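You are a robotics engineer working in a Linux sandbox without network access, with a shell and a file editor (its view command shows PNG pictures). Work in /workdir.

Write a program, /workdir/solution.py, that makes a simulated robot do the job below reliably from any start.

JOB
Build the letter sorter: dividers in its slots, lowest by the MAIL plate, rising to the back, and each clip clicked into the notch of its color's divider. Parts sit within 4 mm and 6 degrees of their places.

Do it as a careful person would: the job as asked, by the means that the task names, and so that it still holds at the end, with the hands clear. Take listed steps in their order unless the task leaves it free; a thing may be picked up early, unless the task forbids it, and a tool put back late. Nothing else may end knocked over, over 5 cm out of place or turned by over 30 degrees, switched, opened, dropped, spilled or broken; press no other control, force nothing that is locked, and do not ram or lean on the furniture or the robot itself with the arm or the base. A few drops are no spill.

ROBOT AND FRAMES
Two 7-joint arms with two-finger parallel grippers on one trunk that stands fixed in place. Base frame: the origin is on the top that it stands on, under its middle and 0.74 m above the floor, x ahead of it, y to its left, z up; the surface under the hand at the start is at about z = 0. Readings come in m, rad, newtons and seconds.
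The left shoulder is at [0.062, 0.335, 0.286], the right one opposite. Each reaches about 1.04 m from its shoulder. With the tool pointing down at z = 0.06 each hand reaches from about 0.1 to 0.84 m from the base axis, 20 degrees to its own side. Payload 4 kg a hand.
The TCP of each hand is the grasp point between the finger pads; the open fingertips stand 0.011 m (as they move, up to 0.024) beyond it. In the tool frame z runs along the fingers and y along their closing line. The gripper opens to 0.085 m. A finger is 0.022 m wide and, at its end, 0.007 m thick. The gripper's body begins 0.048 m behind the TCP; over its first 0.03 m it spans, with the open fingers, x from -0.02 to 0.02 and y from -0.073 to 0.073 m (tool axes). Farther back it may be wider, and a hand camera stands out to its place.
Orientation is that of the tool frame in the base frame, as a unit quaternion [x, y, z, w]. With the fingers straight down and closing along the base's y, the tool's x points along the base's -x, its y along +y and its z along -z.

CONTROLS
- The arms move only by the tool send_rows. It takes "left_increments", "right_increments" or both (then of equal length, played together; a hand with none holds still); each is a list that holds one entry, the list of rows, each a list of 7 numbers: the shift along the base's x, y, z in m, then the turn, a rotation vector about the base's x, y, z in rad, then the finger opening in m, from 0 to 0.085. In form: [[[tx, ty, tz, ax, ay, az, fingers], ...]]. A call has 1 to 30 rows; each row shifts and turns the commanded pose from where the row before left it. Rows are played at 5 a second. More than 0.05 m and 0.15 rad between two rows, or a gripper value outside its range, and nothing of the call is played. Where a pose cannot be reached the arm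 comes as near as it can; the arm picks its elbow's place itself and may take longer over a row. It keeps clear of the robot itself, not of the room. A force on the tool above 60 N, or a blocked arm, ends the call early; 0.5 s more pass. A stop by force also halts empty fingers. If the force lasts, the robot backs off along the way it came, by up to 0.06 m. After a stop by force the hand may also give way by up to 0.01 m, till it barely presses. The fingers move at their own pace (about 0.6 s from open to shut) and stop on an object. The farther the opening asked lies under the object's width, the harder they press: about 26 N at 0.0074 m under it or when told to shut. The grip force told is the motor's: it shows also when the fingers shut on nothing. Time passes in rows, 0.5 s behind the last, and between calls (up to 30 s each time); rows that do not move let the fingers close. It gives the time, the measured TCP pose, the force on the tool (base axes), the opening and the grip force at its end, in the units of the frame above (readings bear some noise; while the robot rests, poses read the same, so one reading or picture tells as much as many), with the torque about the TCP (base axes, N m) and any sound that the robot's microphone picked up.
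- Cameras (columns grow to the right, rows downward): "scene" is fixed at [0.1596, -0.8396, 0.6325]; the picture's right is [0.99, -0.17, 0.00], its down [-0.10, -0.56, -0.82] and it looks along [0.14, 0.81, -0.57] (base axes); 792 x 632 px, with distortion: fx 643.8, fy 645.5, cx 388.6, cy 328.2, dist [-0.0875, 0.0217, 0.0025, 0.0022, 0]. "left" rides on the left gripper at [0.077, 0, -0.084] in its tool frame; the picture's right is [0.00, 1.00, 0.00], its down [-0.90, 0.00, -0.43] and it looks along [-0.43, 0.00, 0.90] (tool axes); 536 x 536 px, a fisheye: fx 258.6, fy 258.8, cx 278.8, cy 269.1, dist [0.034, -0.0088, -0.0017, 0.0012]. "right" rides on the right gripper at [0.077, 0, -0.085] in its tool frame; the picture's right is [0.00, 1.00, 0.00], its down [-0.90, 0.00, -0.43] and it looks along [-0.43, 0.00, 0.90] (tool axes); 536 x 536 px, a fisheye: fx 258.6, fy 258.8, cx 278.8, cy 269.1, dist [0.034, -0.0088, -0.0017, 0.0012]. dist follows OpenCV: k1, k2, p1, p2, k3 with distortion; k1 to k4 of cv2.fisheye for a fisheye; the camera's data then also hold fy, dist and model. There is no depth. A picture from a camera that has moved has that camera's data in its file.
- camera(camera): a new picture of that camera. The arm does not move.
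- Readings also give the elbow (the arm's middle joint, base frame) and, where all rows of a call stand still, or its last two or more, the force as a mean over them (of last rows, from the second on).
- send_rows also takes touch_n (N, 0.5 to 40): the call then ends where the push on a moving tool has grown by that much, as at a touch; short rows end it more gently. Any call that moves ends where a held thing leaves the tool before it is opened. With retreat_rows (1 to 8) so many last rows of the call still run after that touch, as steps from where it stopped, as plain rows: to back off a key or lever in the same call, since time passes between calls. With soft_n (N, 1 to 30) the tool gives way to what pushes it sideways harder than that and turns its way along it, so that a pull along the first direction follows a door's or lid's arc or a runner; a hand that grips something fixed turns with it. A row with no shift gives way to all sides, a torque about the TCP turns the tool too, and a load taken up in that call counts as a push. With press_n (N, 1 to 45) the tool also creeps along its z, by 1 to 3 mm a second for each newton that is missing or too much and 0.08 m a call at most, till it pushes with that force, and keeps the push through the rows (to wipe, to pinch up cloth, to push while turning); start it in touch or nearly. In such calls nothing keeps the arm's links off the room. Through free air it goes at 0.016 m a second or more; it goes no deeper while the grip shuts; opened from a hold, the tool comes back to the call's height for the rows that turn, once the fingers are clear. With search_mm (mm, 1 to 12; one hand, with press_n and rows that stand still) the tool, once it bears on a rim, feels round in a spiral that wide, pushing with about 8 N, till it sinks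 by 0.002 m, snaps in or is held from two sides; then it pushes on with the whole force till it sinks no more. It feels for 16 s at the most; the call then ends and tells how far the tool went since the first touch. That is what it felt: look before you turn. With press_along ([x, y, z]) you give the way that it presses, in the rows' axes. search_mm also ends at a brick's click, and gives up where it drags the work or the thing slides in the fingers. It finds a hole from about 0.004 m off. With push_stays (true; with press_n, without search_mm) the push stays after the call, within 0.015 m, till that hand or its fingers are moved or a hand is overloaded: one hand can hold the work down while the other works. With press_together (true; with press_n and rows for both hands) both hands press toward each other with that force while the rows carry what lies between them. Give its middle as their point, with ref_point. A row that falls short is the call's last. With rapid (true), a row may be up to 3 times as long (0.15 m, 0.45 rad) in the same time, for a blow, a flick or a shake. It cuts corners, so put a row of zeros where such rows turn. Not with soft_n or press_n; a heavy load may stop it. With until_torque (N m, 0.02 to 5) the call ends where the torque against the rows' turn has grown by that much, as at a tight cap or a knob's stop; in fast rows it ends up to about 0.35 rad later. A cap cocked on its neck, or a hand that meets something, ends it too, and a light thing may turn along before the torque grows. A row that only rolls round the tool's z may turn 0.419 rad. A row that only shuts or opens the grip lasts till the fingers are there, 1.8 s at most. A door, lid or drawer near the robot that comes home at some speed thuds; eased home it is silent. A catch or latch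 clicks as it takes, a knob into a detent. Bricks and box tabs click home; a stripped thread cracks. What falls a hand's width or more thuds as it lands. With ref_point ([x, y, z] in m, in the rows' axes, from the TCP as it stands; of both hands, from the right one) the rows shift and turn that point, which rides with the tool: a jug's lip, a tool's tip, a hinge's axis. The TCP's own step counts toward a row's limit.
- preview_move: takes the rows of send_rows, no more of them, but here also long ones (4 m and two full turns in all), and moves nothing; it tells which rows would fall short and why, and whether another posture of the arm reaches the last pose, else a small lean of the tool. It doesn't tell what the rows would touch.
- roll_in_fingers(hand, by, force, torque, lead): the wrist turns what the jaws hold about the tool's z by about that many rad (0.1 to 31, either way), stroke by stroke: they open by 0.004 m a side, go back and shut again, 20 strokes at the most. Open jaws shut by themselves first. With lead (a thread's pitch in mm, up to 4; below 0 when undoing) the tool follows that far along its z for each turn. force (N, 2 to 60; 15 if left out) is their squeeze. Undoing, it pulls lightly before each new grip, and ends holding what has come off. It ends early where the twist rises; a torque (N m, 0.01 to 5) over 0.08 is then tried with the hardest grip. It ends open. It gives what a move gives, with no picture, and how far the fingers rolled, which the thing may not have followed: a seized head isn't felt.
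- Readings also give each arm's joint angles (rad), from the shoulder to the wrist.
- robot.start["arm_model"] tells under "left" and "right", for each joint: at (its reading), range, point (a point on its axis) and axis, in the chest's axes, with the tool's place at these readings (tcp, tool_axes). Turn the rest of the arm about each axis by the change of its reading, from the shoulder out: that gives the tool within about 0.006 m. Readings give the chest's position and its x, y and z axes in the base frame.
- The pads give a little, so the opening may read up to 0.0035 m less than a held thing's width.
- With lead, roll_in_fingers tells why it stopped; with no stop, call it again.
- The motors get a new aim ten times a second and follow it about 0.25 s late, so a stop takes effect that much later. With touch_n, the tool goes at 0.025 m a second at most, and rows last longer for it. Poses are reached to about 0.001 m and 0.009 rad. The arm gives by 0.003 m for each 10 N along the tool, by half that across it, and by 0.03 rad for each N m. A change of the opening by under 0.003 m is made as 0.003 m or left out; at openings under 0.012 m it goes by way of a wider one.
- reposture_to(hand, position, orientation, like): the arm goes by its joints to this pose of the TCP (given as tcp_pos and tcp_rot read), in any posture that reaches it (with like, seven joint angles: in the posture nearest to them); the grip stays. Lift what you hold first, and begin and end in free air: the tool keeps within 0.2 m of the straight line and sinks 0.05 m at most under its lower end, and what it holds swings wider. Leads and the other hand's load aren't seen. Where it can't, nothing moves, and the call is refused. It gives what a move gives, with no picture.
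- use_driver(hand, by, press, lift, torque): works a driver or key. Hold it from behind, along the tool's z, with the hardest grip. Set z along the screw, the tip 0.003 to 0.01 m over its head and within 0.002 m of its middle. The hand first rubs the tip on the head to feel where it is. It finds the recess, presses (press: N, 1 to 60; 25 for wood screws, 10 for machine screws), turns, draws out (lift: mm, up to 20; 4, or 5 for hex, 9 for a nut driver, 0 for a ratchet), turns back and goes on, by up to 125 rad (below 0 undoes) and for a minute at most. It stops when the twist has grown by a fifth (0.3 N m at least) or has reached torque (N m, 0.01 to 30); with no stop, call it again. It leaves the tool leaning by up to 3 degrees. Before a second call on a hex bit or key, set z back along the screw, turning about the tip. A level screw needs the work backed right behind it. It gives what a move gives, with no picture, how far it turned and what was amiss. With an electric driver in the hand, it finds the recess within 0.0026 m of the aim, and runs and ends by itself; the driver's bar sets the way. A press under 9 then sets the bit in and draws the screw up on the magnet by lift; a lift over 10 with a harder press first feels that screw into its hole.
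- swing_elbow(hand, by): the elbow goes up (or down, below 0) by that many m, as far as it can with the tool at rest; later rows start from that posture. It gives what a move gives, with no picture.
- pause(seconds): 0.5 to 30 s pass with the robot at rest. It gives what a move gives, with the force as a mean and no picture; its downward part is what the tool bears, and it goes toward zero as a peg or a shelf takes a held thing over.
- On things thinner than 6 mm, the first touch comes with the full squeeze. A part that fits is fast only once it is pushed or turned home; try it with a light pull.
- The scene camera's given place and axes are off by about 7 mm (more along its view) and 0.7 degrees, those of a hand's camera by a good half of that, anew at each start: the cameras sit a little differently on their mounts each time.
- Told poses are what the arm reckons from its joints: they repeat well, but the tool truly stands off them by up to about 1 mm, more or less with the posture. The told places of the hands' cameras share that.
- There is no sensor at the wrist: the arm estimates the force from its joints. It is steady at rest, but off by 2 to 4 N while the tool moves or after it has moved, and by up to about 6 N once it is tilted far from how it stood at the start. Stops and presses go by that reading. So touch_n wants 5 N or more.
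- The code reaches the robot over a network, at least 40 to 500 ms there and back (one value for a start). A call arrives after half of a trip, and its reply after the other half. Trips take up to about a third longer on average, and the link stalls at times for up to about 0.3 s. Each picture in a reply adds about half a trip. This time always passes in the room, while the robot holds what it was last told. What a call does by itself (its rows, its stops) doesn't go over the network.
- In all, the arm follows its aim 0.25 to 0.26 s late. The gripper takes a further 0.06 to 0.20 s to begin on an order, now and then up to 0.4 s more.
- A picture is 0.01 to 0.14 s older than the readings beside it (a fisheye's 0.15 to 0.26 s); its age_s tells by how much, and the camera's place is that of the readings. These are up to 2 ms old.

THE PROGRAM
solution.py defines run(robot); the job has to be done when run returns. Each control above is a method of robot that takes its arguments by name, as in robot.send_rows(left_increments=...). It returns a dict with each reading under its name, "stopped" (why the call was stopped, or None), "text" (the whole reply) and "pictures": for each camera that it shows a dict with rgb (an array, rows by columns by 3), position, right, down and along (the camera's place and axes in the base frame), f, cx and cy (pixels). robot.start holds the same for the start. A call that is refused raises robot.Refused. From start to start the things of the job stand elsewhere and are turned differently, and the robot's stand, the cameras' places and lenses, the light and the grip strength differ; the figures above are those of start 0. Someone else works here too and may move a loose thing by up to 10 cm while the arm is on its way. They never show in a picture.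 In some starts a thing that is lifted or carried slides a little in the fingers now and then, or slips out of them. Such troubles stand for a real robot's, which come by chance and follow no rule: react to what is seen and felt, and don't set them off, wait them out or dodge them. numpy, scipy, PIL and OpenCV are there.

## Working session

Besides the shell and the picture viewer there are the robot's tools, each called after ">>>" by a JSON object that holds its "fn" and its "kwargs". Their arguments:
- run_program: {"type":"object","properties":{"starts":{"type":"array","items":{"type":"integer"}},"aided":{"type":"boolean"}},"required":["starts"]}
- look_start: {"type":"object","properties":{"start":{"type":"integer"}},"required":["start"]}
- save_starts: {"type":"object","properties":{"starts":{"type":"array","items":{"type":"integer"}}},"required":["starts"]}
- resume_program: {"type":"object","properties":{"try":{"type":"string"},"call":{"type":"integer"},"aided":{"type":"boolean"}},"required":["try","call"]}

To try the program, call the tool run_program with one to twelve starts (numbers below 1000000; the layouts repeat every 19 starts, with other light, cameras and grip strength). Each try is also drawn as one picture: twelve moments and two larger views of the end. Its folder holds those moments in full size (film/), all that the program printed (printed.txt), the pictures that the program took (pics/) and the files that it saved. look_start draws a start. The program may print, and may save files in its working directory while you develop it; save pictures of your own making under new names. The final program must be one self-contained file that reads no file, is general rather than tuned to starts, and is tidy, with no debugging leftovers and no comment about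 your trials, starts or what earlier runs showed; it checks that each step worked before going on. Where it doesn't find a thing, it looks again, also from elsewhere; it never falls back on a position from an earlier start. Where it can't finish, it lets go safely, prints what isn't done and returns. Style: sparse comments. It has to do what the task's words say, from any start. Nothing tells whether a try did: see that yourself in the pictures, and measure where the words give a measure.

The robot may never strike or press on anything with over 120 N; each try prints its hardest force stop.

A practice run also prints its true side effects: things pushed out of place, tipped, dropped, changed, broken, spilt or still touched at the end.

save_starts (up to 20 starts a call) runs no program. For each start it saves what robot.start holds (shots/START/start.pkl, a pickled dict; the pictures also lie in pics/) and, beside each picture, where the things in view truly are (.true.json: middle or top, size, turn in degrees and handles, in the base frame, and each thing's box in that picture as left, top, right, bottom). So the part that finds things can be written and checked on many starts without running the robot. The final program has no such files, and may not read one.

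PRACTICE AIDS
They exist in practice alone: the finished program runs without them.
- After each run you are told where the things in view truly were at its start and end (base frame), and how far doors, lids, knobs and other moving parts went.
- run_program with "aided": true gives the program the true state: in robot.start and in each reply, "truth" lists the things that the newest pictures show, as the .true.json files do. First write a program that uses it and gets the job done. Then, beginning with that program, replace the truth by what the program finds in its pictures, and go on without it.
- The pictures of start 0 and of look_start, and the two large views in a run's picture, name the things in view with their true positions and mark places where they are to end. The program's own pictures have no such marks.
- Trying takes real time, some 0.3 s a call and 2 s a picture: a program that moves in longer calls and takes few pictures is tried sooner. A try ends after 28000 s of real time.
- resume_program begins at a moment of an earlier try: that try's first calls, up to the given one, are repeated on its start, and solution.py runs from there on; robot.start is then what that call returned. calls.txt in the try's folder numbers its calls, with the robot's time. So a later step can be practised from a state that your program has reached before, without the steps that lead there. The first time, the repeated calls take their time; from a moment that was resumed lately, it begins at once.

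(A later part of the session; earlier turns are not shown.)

View /workdir/tmp/a.png

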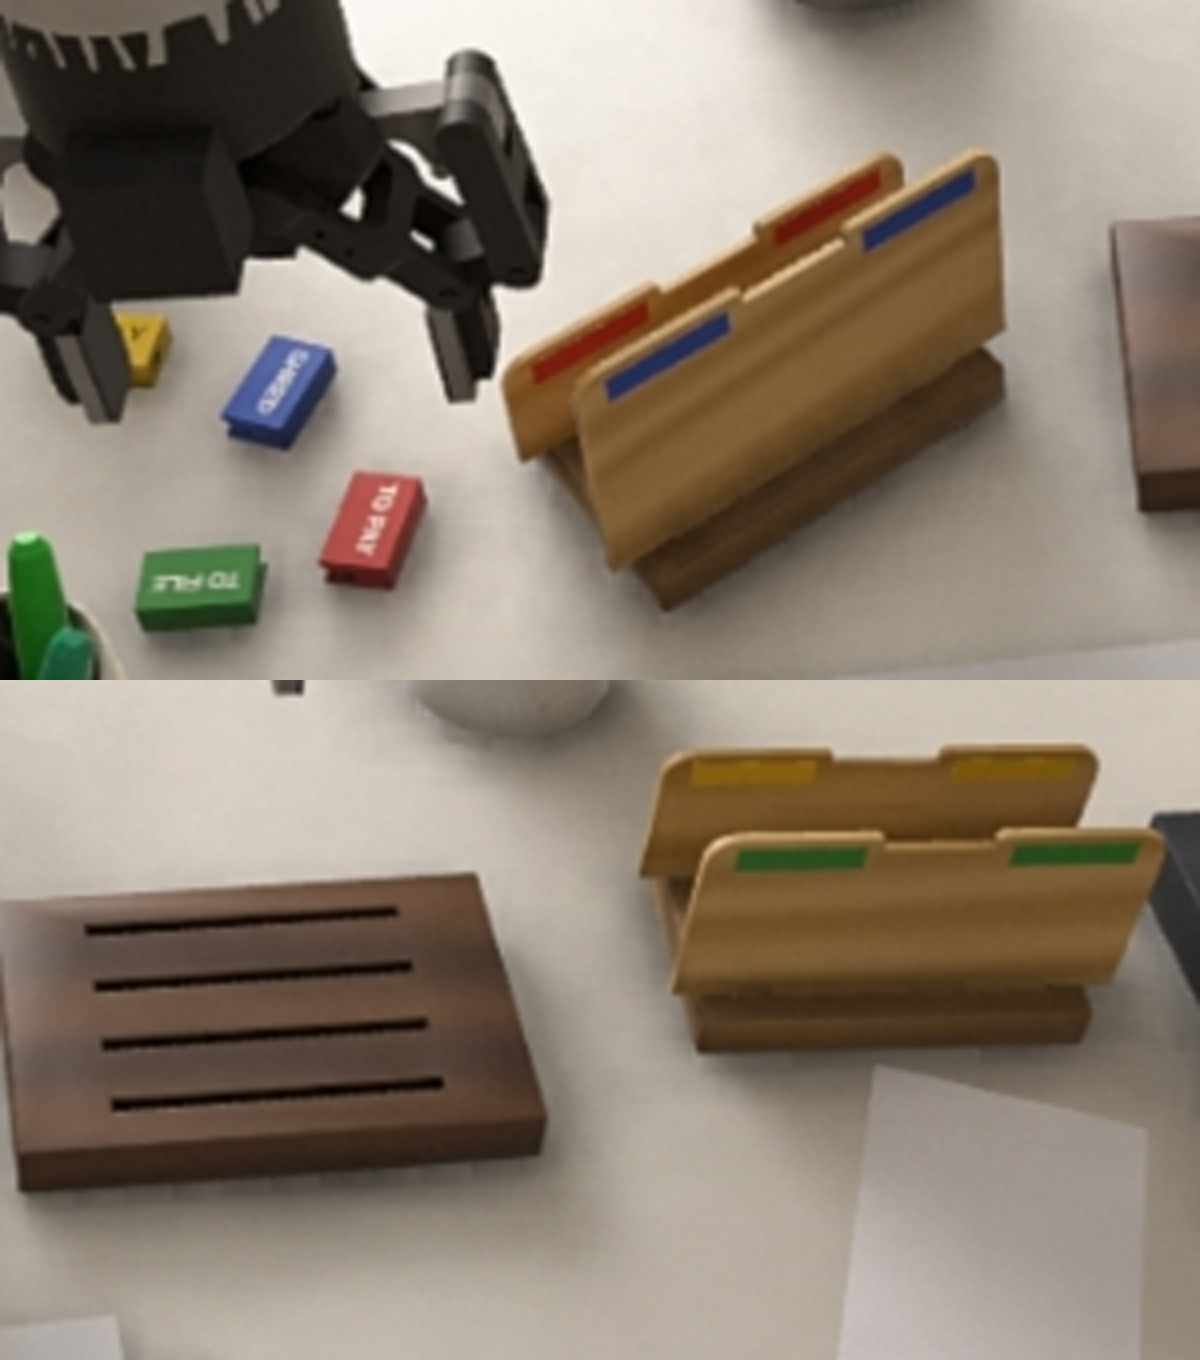

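View /workdir/runs/002_start9/pics/000_right.png

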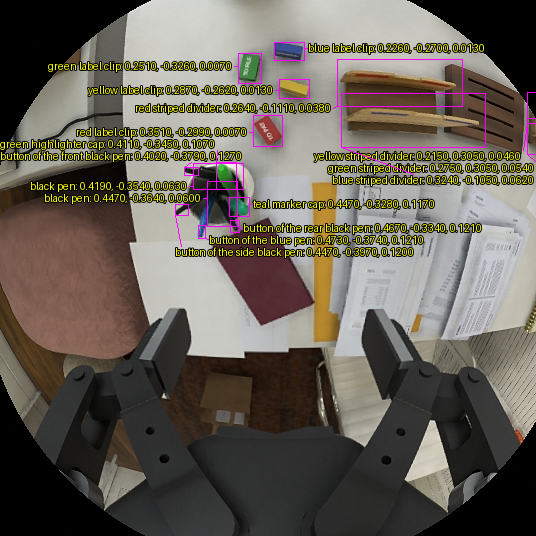

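```bash
cd /workdir; python3 -c "
import pickle, cv2, numpy as np, json
ims=[]
for i in range(19):
    s=pickle.load(open(f'shots/{i}/start.pkl','rb'))
    im=s['pictures']['scene']['rgb'][:,:,::-1].copy()
    b=np.array([t['box'] for t in json.load(open(f'shots/{i}/pics/000_scene.true.json'))['things'] if 'divider' in t['name'] or 'clip' in t['name']])
    x0,y0=b[:,:2].min(0)-30; x1,y1=b[:,2:].max(0)+30
    c=im[max(y0,0):y1,max(x0,0):x1]
    k=min(520/c.shape[1],380/c.shape[0])
    c=cv2.resize(c,None,fx=k,fy=k,interpolation=cv2.INTER_CUBIC)
    o=np.zeros((382,522,3),np.uint8); o[:c.shape[0],:c.shape[1]]=c
    cv2.putText(o,str(i),(10,30),0,1,(0,0,255),2)
    ims.append(o)
g=ims[8:]+[ims[0]*0]
cv2.imwrite('tmp/a.png',np.vstack([np.hstack(g[3*k:3*k+3]) for k in range(4)]))
"
```

```text
(no output)
```

View /workdir/tmp/a.png

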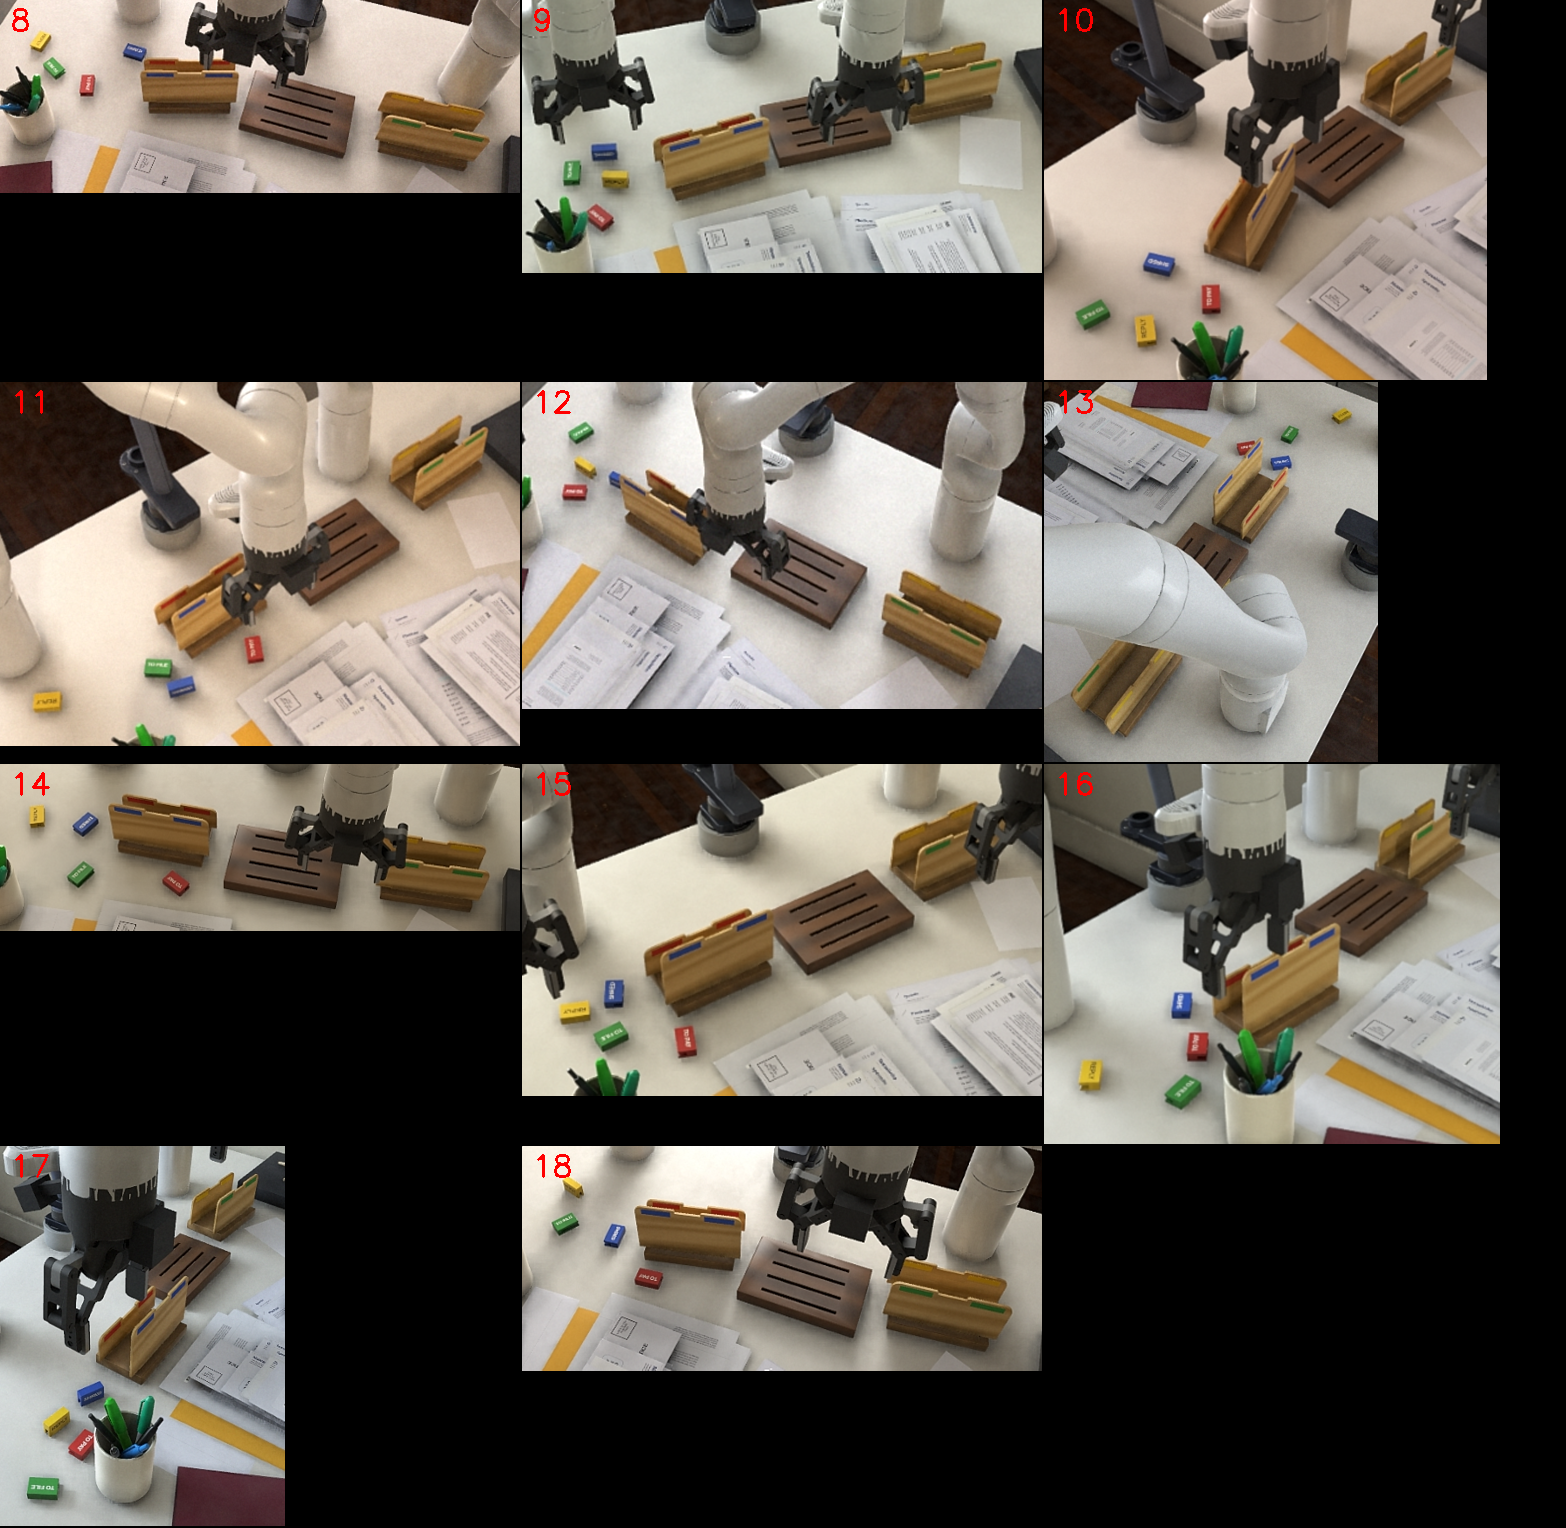

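```bash
cd /workdir; mkdir -p dev; cat > dev/head.py <<'EOF'
import numpy as np, pickle, time
from scipy.spatial.transform import Rotation as Rot
np.set_printoptions(precision=4,suppress=True,linewidth=200)
R0=np.diag([-1.,1.,-1.])
def ori(yaw=0,pitch=0,roll=0):
    return Rot.from_euler('z',yaw,degrees=True).as_matrix()@R0@Rot.from_euler('y',pitch,degrees=True).as_matrix()@Rot.from_euler('x',roll,degrees=True).as_matrix()
class X:
    def __init__(s,robot):
        s.r=robot; s.last=robot.start; s.g={'left':.085,'right':.085}; s.n=0
    def pose(s,h):
        return np.array(s.last[h+'_tcp_pos']),Rot.from_quat(s.last[h+'_tcp_rot']).as_matrix()
    def rows(s,h,p,R,g=None,v=.04,w=.14):
        p0,Ra=s.pose(h)
        if g is not None: s.g[h]=g
        d=np.array(p)-p0; rv=Rot.from_matrix(R@Ra.T).as_rotvec()
        n=int(max(1,np.ceil(np.linalg.norm(d)/v),np.ceil(np.linalg.norm(rv)/w)))
        return [[*map(float,d/n),*map(float,rv/n),s.g[h]] for _ in range(n)]
    def send(s,h,rows,**kw):
        for i in range(0,len(rows),30):
            s.last=s.r.send_rows(**{h+'_increments':[rows[i:i+30]]},**kw)
            if s.last['stopped']: print('STOPPED',s.last['stopped']); break
        return s.last
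    def go(s,h,p,R,g=None,v=.04,w=.14,**kw):
        s.send(h,s.rows(h,p,R,g,v,w),**kw)
        p1,R1=s.pose(h)
        print('go',h,np.array(p),'err',p1-p,'%.3f'%Rot.from_matrix(R1@R.T).magnitude(),'q',s.last[h+'_joint angles'],'F',s.last[h+'_wrist_force'],'t',s.last['t'])
        return s.last
    def look(s,c,name):
        r=s.r.camera(camera=c); s.last={**s.last,**r}
        pickle.dump(r,open(f'{name}.pkl','wb'))
        return r
    def prev(s,h,p,R):
        return s.r.preview_move(**{h+'_increments':[s.rows(h,p,R,None,.05,.15)[:30]]})
EOF
cat dev/head.py > solution.py; cat >> solution.py <<'EOF'
def run(robot):
    x=X(robot)
    print([ (t['name'],t.get('centre')) for t in robot.start['truth']] if isinstance(robot.start.get('truth'),list) else robot.start.get('truth'))
    r=x.go('left',[.45,.45,.35],ori(0))
    print(r['text']); print(r.keys(), r['pictures'].keys())
    x.go('right',[.33,-.30,.2],ori(0)); r=x.look('right','a1'); print(r['text'], r.keys())
    x.go('right',[.32,-.30,.2],ori(90)); x.look('right','a2')
    x.go('right',[.287,-.262,.06],ori(80)); x.look('right','a3')
    x.go('right',[.287,-.262,.2],ori(80))
    x.go('right',[.27,.09,.2],ori(0)); x.look('right','a4')
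    x.go('right',[.22,.09,.07],ori(0)); x.look('right','a5')
    x.go('right',[.27,.09,.2],ori(0))
    print(x.prev('right',[.27,.09,.2],ori(-90))['text'])
    print(x.prev('right',[.27,.09,.2],ori(90))['text'])
    x.go('right',[.27,.09,.2],ori(-90)); x.look('right','a6')
    x.go('right',[.27,.09,.08],ori(-90)); x.look('right','a7')
    x.go('right',[.27,.09,.2],ori(-90))
    x.go('right',[.25,.3,.2],ori(-90)); x.look('right','a8')
    for p in [(.215,.305,.08),(.16,.32,.08),(.16,.27,.08),(.16,.39,.08),(.156,.44,.08)]:
        print(p,x.prev('right',p,ori(-90))['text'])
    x.look('scene','a9')
EOF
```

```text
(no output)
```

>>> {"fn": "run_program", "kwargs": {"starts": [9], "aided": true}}

```text
start 9: the program ran to its end; ended at 27 s after 28 calls; force stops 0; side effects: none; picture: runs/003_start9/film.png
truly, at the start (base frame, m): red striped divider middle [0.264, -0.111, 0.038], turned -85.0 degrees; yellow striped divider middle [0.215, 0.305, 0.046], turned -90.0 degrees; green striped divider middle [0.275, 0.305, 0.054], turned -90.0 degrees; blue striped divider middle [0.324, -0.105, 0.062], turned -85.0 degrees; red label clip middle [0.351, -0.299, 0.007], turned 33.0 degrees; yellow label clip middle [0.287, -0.262, 0.013], turned -107.0 degrees; green label clip middle [0.251, -0.326, 0.007], turned -11.0 degrees; blue label clip middle [0.226, -0.27, 0.013], turned -100.0 degrees; button of the rear black pen middle [0.467, -0.334, 0.121], slid to -0.0 (shut 0.0, open 0.006); teal marker cap middle [0.447, -0.328, 0.117], turned -164.0 degrees; button of the blue pen middle [0.473, -0.374, 0.121], slid to -0.0 (shut 0.0, open 0.006); button of the front black pen middle [0.402, -0.379, 0.127], slid to -0.0 (shut 0.0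, open 0.006); green highlighter cap middle [0.411, -0.345, 0.107], turned -163.0 degrees; button of the side black pen middle [0.447, -0.397, 0.12], slid to -0.0 (shut 0.0, open 0.006); black pen middle [0.419, -0.354, 0.063], turned 170.0 degrees; black pen middle [0.447, -0.364, 0.06], turned 144.0 degrees
truly, at the end (base frame, m): red striped divider middle [0.264, -0.111, 0.038], turned -85.0 degrees; yellow striped divider middle [0.215, 0.305, 0.046], turned -90.0 degrees; green striped divider middle [0.275, 0.305, 0.054], turned -90.0 degrees; blue striped divider middle [0.324, -0.105, 0.062], turned -85.0 degrees; red label clip middle [0.351, -0.299, 0.007], turned 33.0 degrees; yellow label clip middle [0.287, -0.262, 0.013], turned -107.0 degrees; green label clip middle [0.251, -0.326, 0.007], turned -11.0 degrees; blue label clip middle [0.226, -0.27, 0.013], turned -100.0 degrees; divider holder middle [0.245, 0.305, 0.01], turned -90.0 degrees; note sheet middle [0.38, 0.337, 0.0], its own corners [[0.331, 0.413, 0.0], [0.291, 0.321, 0.0], [0.428, 0.261, 0.0], [0.469, 0.352, 0.0]], 100% lying open; letter sorter base middle [0.262, 0.09, 0.012], turned -90.0 degrees; rose quartz stone middle [0.399, 0.507, 0.063], turned -85.0 degrees; near louvred closet door middle [0.595, 0.729, 0.281], turned to -0.0 degrees (shut 0.0, open 75.0); navy box lid middle [0.326, 0.566, 0.019], turned -92.0 degrees; dried starfish middle [0.334, 0.594, 0.043], turned -42.0 degrees; labelled envelope middle [0.517, 0.527, 0.001], turned -99.0 degrees
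truly, parts that move: button of the rear black pen slides from 0 (shut) to 6 (open) mm: -0 at the start, -0 to -0 on the way, -0 at the end; button of the blue pen slides from 0 (shut) to 6 (open) mm: -0 at the start, -0 to -0 on the way, -0 at the end; button of the front black pen slides from 0 (shut) to 6 (open) mm: -0 at the start, -0 to -0 on the way, -0 at the end; button of the side black pen slides from 0 (shut) to 6 (open) mm: -0 at the start, -0 to -0 on the way, -0 at the end; near louvred closet door turns from 0 (shut) to 75 (open) degrees: -0 at the start, -0 to -0 on the way, -0 at the end
33 -0.3   0.2 ] err [-0.0006 -0.0003  0.    ] 0.002 q [-1.061, 0.522, -1.599, 2.159, 0.6, 1.082, 2.288] F [0.3, 0.2, -0.5] t 5.5
taken dict_keys(['stopped', 'text', 'taken', 'truth', 'pictures'])
go right [ 0.32 -0.3   0.2 ] err [ 0.      0.     -0.0001] 0.006 q [-0.719, 1.246, -2.169, 2.185, 0.941, 1.822, 3.065] F [0.1, 2.2, -1.4] t 8.6
go right [ 0.287 -0.262  0.06 ] err [-0.0008 -0.0003  0.0003] 0.008 q [-0.525, 1.395, -1.789, 2.475, 1.286, 1.571, 2.569] F [-0.1, -0.7, -0.2] t 10.2
go right [ 0.287 -0.262  0.2  ] err [ 0.0006 -0.0001  0.0002] 0.009 q [-0.634, 1.141, -2.143, 2.246, 0.883, 1.689, 2.747] F [-0.4, 0.5, -2.3] t 11.8
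go right [0.27 0.09 0.2 ] err [0.     0.0001 0.    ] 0.006 q [0.436, 0.826, -1.251, 1.56, 0.791, 1.344, 1.363] F [-2.5, -0.2, -0.2] t 14.6
go right [0.22 0.09 0.07] err [-0.0008 -0.0002 -0.0004] 0.004 q [0.574, 0.962, -1.089, 1.799, 0.998, 1.045, 1.08] F [-0.3, -1.8, -0.4] t 16.4
go right [0.27 0.09 0.2 ] err [ 0.0003 -0.0002  0.0006] 0.003 q [0.435, 0.827, -1.26, 1.566, 0.801, 1.346, 1.356] F [-1.3, 0.9, -0.3] t 17.9
every row is in reach
every row is in reach
go right [0.27 0.09 0.2 ] err [0.0008 0.0001 0.0005] 0.005 q [0.581, 0.637, -0.86, 1.562, 0.504, 1.182, 0.028] F [-0.3, 0.7, -1.5] t 21.2
go right [0.27 0.09 0.08] err [-0.0004 -0.0001  0.0001] 0.009 q [0.649, 0.799, -0.74, 1.714, 0.658, 0.901, -0.099] F [0.5, 0.7, -1.1] t 22.8
go right [0.27 0.09 0.2 ] err [0. 0. 0.] 0.012 q [0.576, 0.632, -0.873, 1.58, 0.52, 1.168, 0.019] F [-0.4, 0.5, -1.4] t 24.4
go right [0.25 0.3  0.2 ] err [ 0.0011 -0.0002 -0.0009] 0.008 q [1.087, 1.045, -0.728, 0.644, 0.611, 1.588, 0.066] F [-1.5, 0.8, -0.3] t 26.2
(0.215, 0.305, 0.08) every row is in reach
(0.16, 0.32, 0.08) right hand would fall short: row 3, 4 (row 3: the arm would meet the robot's body; short by 0.018 m and 0.0 rad; no clear posture reaches the last pose from here)
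(0.16, 0.27, 0.08) right hand would fall short: row 4 (row 4: the arm would meet the other arm; short by 0.012 m and 0.0 rad; no clear posture reaches the last pose from here; it does with the tool turned by [0.0, 0.262, 0.0] rad about the base axes)
(0.16, 0.39, 0.08) right hand would fall short: row 3, 4 (row 3: the arm would meet the robot's body; short by 0.018 m and 0.0 rad; no clear posture reaches the last pose from here)
(0.156, 0.44, 0.08) right hand would fall short: row 3, 4, 5 (row 3: joint 4 at its end (1 is at the shoulder); short by 0.01 m and 0.0 rad; no clear posture reaches the last pose from here)
```

```bash
cd /workdir; ls runs/003_start9 runs/003_start9/pics; head -c 3500 runs/003_start9/printed.txt | tail -c 2600; cat runs/003_start9/calls.txt | head -8; python3 -c "
import pickle,cv2,numpy as np
ims=[]
for i in range(1,9):
    r=pickle.load(open(f'runs/003_start9/a{i}.pkl','rb'))
    ims.append(r['pictures']['right']['rgb'][:,:,::-1])
    if i in(4,8):print(r['truth'])
ims.append(ims[0]*0)
cv2.imwrite('tmp/a.png',np.vstack([np.hstack(ims[3*k:3*k+3]) for k in range(3)]))
" | cut -c1-2500
```

```text
runs/003_start9:
a1.pkl
a2.pkl
a3.pkl
a4.pkl
a5.pkl
a6.pkl
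a7.pkl
a8.pkl
a9.pkl
calls.txt
film
film.png
pics
printed.txt
solution.py

runs/003_start9/pics:
000_left.json
000_left.png
000_right.json
000_right.png
000_scene.json
000_scene.png
004_right.json
004_right.png
006_right.json
006_right.png
008_right.json
008_right.png
012_right.json
012_right.png
014_right.json
014_right.png
020_right.json
020_right.png
022_right.json
022_right.png
026_right.json
026_right.png
032_scene.json
032_scene.png
.2, -0.5, 0.2] t 3.7
t: 3.7
left_tcp_pos: [0.4502, 0.4493, 0.3504]
left_tcp_rot: [0.001, 1.0, 0.0, 0.0]
left_wrist_force: [-0.2, -0.5, 0.2]
left_moment: [0.19, 0.0, 0.12]
left_gripper_width: 0.0851
left_gripper_force: 0.1
left_joint angles: [-1.044, 0.429, -1.145, 1.431, 0.389, 1.527, 3.06]
left_elbow: [0.137, 0.481, 0.671]
right_tcp_pos: [0.4632, -0.2847, 0.3215]
right_tcp_rot: [0.0, 1.0, 0.0, 0.0]
right_wrist_force: [-0.3, 0.8, -0.8]
right_moment: [-0.15, -0.02, 0.01]
right_gripper_width: 0.0851
right_gripper_force: 0.1
right_joint angles: [-0.724, 0.597, -1.433, 1.515, 0.592, 1.539, 2.442]
right_elbow: [0.226, -0.4919, 0.6371]
left joints allow a turn about the tool's z of: [0.524, -6.283]
chest position: [-0.0001, 0.0001, 0.2858]
chest axes: [[1.0, 0.0, 0.0], [0.0, 1.0, 0.0], [0.0, 0.0, 1.0]]
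dict_keys(['stopped', 'text', 't', 'left_tcp_pos', 'left_tcp_rot', 'left_wrist_force', 'left_moment', 'left_gripper_width', 'left_gripper_force', 'left_joint angles', 'left_elbow', 'right_tcp_pos', 'right_tcp_rot', 'right_wrist_force', 'right_moment', 'right_gripper_width', 'right_gripper_force', 'right_joint angles', 'right_elbow', "left joints allow a turn about the tool's z of", 'chest position', 'chest axes', 'truth', 'pictures']) dict_keys([])
go right [ 0.33 -0.3   0.2 ] err [-0.0006 -0.0003  0.    ] 0.002 q [-1.061, 0.522, -1.599, 2.159, 0.6, 1.082, 2.288] F [0.3, 0.2, -0.5] t 5.5
taken dict_keys(['stopped', 'text', 'taken', 'truth', 'pictures'])
go right [ 0.32 -0.3   0.2 ] err [ 0.      0.     -0.0001] 0.006 q [-0.719, 1.246, -2.169, 2.185, 0.941, 1.822, 3.065] F [0.1, 2.2, -1.4] t 8.6
go right [ 0.287 -0.262  0.06 ] err [-0.0008 -0.0003  0.0003] 0.008 q [-0.525, 1.395, -1.789, 2.475, 1.286, 1.571, 2.569] F [-0.1, -0.7, -0.2] t 10.2
go right [ 0.287 -0.262  0.2  ] err [ 0.0006 -0.0001  0.0002] 0.009 q [-0.634, 1.141, -2.143, 2.246, 0.883, 1.689, 2.747] F [-0.4, 0.5, -2.3] t 11.8
go right [0.27 0.09 0.2 ] err [0.     0.0001 0.    ] 0.006 q [0.436, 0.826, -1.251, 1.56, 0.791, 1.344, 1.363] F [-2.5, -0.2, -0.2] t 14.6
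go right [0.22 0.09 0.07] err [-0.0008 -0.0002 -0.0004] 0.004 q [0.574, 0.962, -1.089, 1.799, 0.998, 1.045, 1.08] F [-0.3, -1.8, -0.4] t 16.4
go right [0.27 0.09 0.2 ] err [ 0.0003 -0.0002  0.0006] 0.003 q [0.435, 0.827, -1.26, 1.566, 0.801, 1.346, 1.356] F [-1.3, 0.9, -0.3] t 17.9
every row is in reach
every row is in reach
go right [0.27 0.09 0.2 ] err [0.0008 0.0001 0.0005] 0.005 q [0.581, 0.637, -0.86, 1.562, 0.504, 1.182, 0.028] F [-0.3, 0.7, -1.5] t 21.2
go right [0.27 0.09 0.08] err [-0.0004 -0.0001  0.0001] 0.009 q [0.649, 0.799, -0.71 3.7 s send_rows
2 5.5 s send_rows
3 5.6 s camera
4 8.6 s send_rows
5 8.8 s camera
6 10.2 s send_rows
7 10.3 s camera
8 11.8 s send_rows
[{'name': 'red striped divider', 'centre': [0.264, -0.111, 0.038], 'size': [0.17, 0.004, 0.065], 'yaw': -85.0, 'tilt': 0, 'foot_top_z': [0.005, 0.07]}, {'name': 'yellow striped divider', 'centre': [0.215, 0.305, 0.046], 'size': [0.17, 0.004, 0.081], 'yaw': -90.0, 'tilt': 0, 'foot_top_z': [0.005, 0.086]}, {'name': 'green striped divider', 'centre': [0.275, 0.305, 0.054], 'size': [0.17, 0.004, 0.097], 'yaw': -90.0, 'tilt': 0, 'foot_top_z': [0.005, 0.102]}, {'name': 'blue striped divider', 'centre': [0.324, -0.105, 0.062], 'size': [0.17, 0.004, 0.113], 'yaw': -85.0, 'tilt': 0, 'foot_top_z': [0.005, 0.118]}, {'name': 'red label clip', 'centre': [0.351, -0.299, 0.007], 'size': [0.04, 0.014, 0.025], 'yaw': 33.0, 'tilt': 90, 'foot_top_z': [0.0, 0.014]}, {'name': 'yellow label clip', 'centre': [0.287, -0.262, 0.013], 'size': [0.04, 0.014, 0.025], 'yaw': -107.0, 'tilt': 0, 'foot_top_z': [0.0, 0.025]}, {'name': 'green label clip', 'centre': [0.251, -0.326, 0.007], 'size': [0.04, 0.014, 0.025], 'yaw': -11.0, 'tilt': 90, 'foot_top_z': [0.0, 0.014]}, {'name': 'blue label clip', 'centre': [0.226, -0.27, 0.013],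 'size': [0.04, 0.014, 0.025], 'yaw': -100.0, 'tilt': 0, 'foot_top_z': [0.0, 0.025]}, {'name': 'letter sorter base', 'centre': [0.262, 0.09, 0.012], 'size': [0.19, 0.122, 0.024], 'yaw': -90.0, 'tilt': 0, 'foot_top_z': [0.0, 0.024]}, {'name': 'divider holder', 'centre': [0.294, -0.108, 0.01], 'size': [0.15, 0.09, 0.02], 'yaw': -85.0, 'tilt': 0, 'foot_top_z': [0.0, 0.02]}, {'name': 'divider holder', 'centre': [0.245, 0.305, 0.01], 'size': [0.15, 0.09, 0.02], 'yaw': -90.0, 'tilt': 0, 'foot_top_z': [0.0, 0.02]}, {'name': 'rose quartz stone', 'centre': [0.399, 0.507, 0.063], 'size': [0.066, 0.089, 0.057], 'yaw': -85.0, 'tilt': 0, 'foot_top_z': [0.035, 0.092]}, {'name': 'near louvred closet door', 'centre': [0.595, 0.729, 0.281], 'moves': 'turns', 'axis': [0.0, 0.0, -1.0], 'pivot': [0.358, 0.713, -0.74], 'now': -0.0, 'shut_open': [0.0, 75.0]}, {'name': 'note sheet', 'centre': [0.38, 0.337, 0.0], 'corners': [[0.469, 0.352, 0.0], [0.331, 0.413, 0.0], [0.291, 0.321, 0.0], [0.428, 0.261, 0.0]], 'top_z': 0.001, 'own_corners': [[0.331, 0.413, 0.0], [0.291, 0.321, 0.0], [0.428, 0.261, 0.0], [0.469, 0.352, 0.0]], 'lies_open': 1.0}, {'name': 'stapled clinic bill', 'centre': [0.565, 0.143, 0.002], 'size': [0.216, 0.279, 0.001], 'yaw': 76.0, 'tilt': 0, 'foot_top_z': [0.002, 0.002]}, {'name': 'stapled course notes', 'centre': [0.523, -0.08, 0.005], 'size': [0.216, 0.279, 0.001], 'y
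[{'name': 'red striped divider', 'centre': [0.264, -0.111, 0.038], 'size': [0.17, 0.004, 0.065], 'yaw': -85.0, 'tilt': 0, 'foot_top_z': [0.005, 0.07]}, {'name': 'yellow striped divider', 'centre': [0.215, 0.305, 0.046], 'size': [0.17, 0.004, 0.081], 'yaw': -90.0, 'tilt': 0, 'foot_top_z': [0.005, 0.086]}, {'name': 'green striped divider', 'centre': [0.275, 0.305, 0.054], 'size': [0.17, 0.004, 0.097], 'yaw': -90.0, 'tilt': 0, 'foot_top_z': [0.005, 0.102]}, {'name': 'blue striped divider', 'centre': [0.324, -0.105, 0.062], 'size': [0.17, 0.004, 0.113], 'yaw': -85.0, 'tilt': 0, 'foot_top_z': [0.005, 0.118]}, {'name': 'red label clip', 'centre': [0.351, -0.299, 0.007], 'size': [0.04, 0.014, 0.025], 'yaw': 33.0, 'tilt': 90, 'foot_top_z': [0.0, 0.014]}, {'name': 'yellow label clip', 'centre': [0.287, -0.262, 0.013], 'size': [0.04, 0.014, 0.025], 'yaw': -107.0, 'tilt': 0, 'foot_top_z': [0.0, 0.025]}, {'name': 'green label clip', 'centre': [0.251, -0.326, 0.007], 'size': [0.04, 0.014, 0.025], 'yaw': -11.0, 'tilt': 90, 'foot_top_z': [0.0, 0.014]}, {'name': 'blue label clip', 'centre': [0.226, -0.27, 0.013], 'size': [0.04, 0.014, 0.025], 'yaw': -100.0, 'tilt': 0, 'foot_top_z': [0.0, 0.025]}, {'name': 'divider holder', 'centre': [0.245, 0.305, 0.01], 'size': [0.15, 0.09, 0.02], 'yaw': -90.0, 'tilt': 0, 'foot_top_z': [0.0, 0.02]}, {'name': 'note sheet', 'centre': [0.38, 0.337, 0.0], 'corners': [[0.469, 0.352, 0.0], [0.331, 0.413, 0.0], [0.291, 0.321, 0.0], [0.428, 0.261, 0.0]], 'top_z': 0.001, 'own_corners': [[0.331, 0.413, 0.0], [0.291, 0.321, 0.0], [0.428, 0.261, 0.0], [0.469, 0.352, 0.0]], 'lies_open': 1.0}, {'name': 'letter sorter base', 'centre': [0.262, 0.09, 0.012], 'size': [0.19, 0.122, 0.024], 'yaw': -90.0, 'tilt': 0, 'foot_top_z': [0.0, 0.024]}, {'name': 'rose quartz stone',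 'centre': [0.399, 0.507, 0.063], 'size': [0.066, 0.089, 0.057], 'yaw': -85.0, 'tilt': 0, 'foot_top_z': [0.035, 0.092]}, {'name': 'near louvred closet door', 'centre': [0.595, 0.729, 0.281], 'moves': 'turns', 'axis': [0.0, 0.0, -1.0], 'pivot': [0.358, 0.713, -0.74], 'now': -0.0, 'shut_open': [0.0, 75.0]}, {'name': 'navy box lid', 'centre': [0.326, 0.566, 0.019], 'size': [0.224, 0.236, 0.032], 'yaw': -92.0, 'tilt': 0, 'foot_top_z': [0.003, 0.035]}, {'name': 'dried starfish', 'centre': [0.334, 0.594, 0.043], 'size': [0.15, 0.158, 0.016], 'yaw': -42.0, 'tilt': 0, 'foot_top_z': [0.035, 0.051]}, {'name': 'labelled envelope', 'centre': [0.517, 0.527, 0.001], 'size': [0.241, 0.1, 0.001], 'yaw': -
```

View /workdir/tmp/a.png

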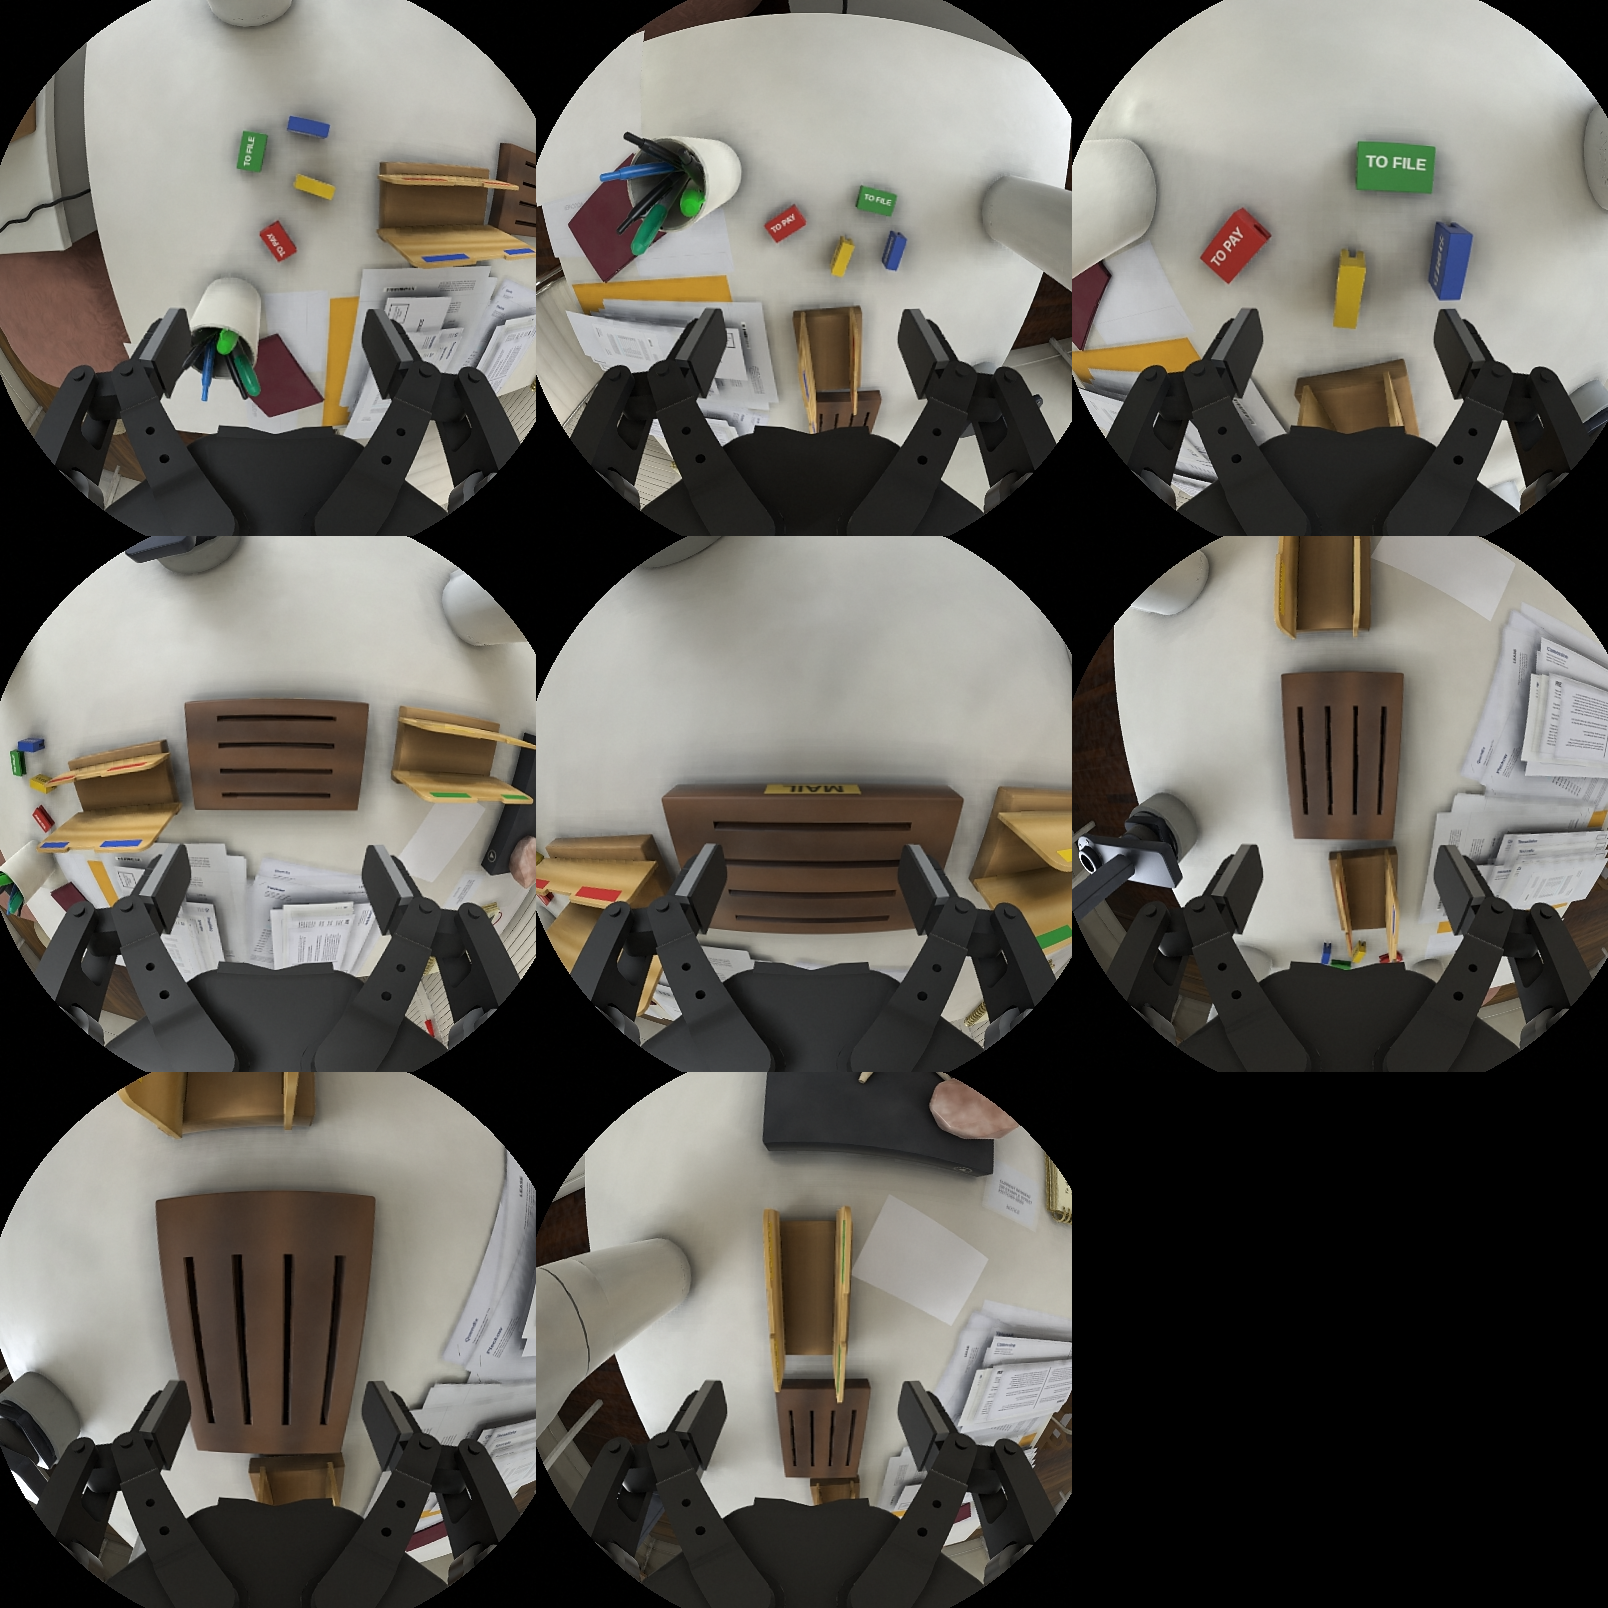

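```bash
cd /workdir; cat > dev/cam.py <<'EOF'
import numpy as np, cv2, pickle, json
def project(c,P):
    P=np.asarray(P,float); d=P-np.asarray(c['position'])
    x,y,z=d@np.asarray(c['right']),d@np.asarray(c['down']),d@np.asarray(c['along'])
    k=c['dist']
    if c['model']=='fisheye':
        r=np.hypot(x,y)+1e-12; t=np.arctan2(r,z); t2=t*t
        s=t*(1+t2*(k[0]+t2*(k[1]+t2*(k[2]+t2*k[3]))))/r
        u,v=x*s,y*s
    else:
        a,b=x/z,y/z; r2=a*a+b*b; s=1+r2*(k[0]+r2*(k[1]+r2*k[4]))
        u=a*s+2*k[2]*a*b+k[3]*(r2+2*a*a); v=b*s+k[2]*(r2+2*b*b)+2*k[3]*a*b
    return np.stack([c['f']*u+c['cx'],c['fy']*v+c['cy']],-1)
def ortho(c,o,ex,ey,w,h,res):
    ex=np.array(ex,float);ey=np.array(ey,float)
    a=np.arange(-w/2,w/2,res); b=np.arange(-h/2,h/2,res)
    P=np.array(o)+a[None,:,None]*ex+b[:,None,None]*ey
    uv=project(c,P).astype(np.float32)
    return cv2.remap(c['rgb'],uv[...,0],uv[...,1],cv2.INTER_CUBIC)
def load(p,cam='right'):
    return pickle.load(open(p,'rb'))['pictures'][cam]
def loadpng(p):
    c=json.load(open(p[:-4]+'.json')); c['rgb']=cv2.imread(p)[:,:,::-1].copy(); return c
def grid(im,res,step=.01):
    im=im.copy(); h,w=im.shape[:2]; s=step/res
    for k in range(-40,41):
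        x=int(round(w/2+k*s)); y=int(round(h/2+k*s))
        if 0<=x<w: im[:8,x]=(255,0,255); im[h//2-3:h//2+3,x]=(0,255,255)
        if 0<=y<h: im[y,:8]=(255,0,255); im[y,w//2-3:w//2+3]=(0,255,255)
    return im
def tile(ims,n,path):
    H=max(i.shape[0] for i in ims); W=max(i.shape[1] for i in ims)
    o=np.zeros((H*((len(ims)+n-1)//n),W*n,3),np.uint8)
    for k,i in enumerate(ims): o[k//n*H:k//n*H+i.shape[0],k%n*W:k%n*W+i.shape[1]]=i
    cv2.imwrite(path,o[:,:,::-1])
EOF
cd dev; python3 -c "
from cam import *
c=load('../runs/003_start9/a3.pkl')
a=cv2.resize(c['rgb'][130:340,110:420],None,fx=4,fy=4,interpolation=cv2.INTER_CUBIC)
c=load('../runs/003_start9/a7.pkl')
b=grid(ortho(c,(.262,.09,.024),(0,1,0),(1,0,0),.24,.15,.0002),.0002)
tile([a,b],1,'../tmp/a.png')
"
```

```text
(no output)
```

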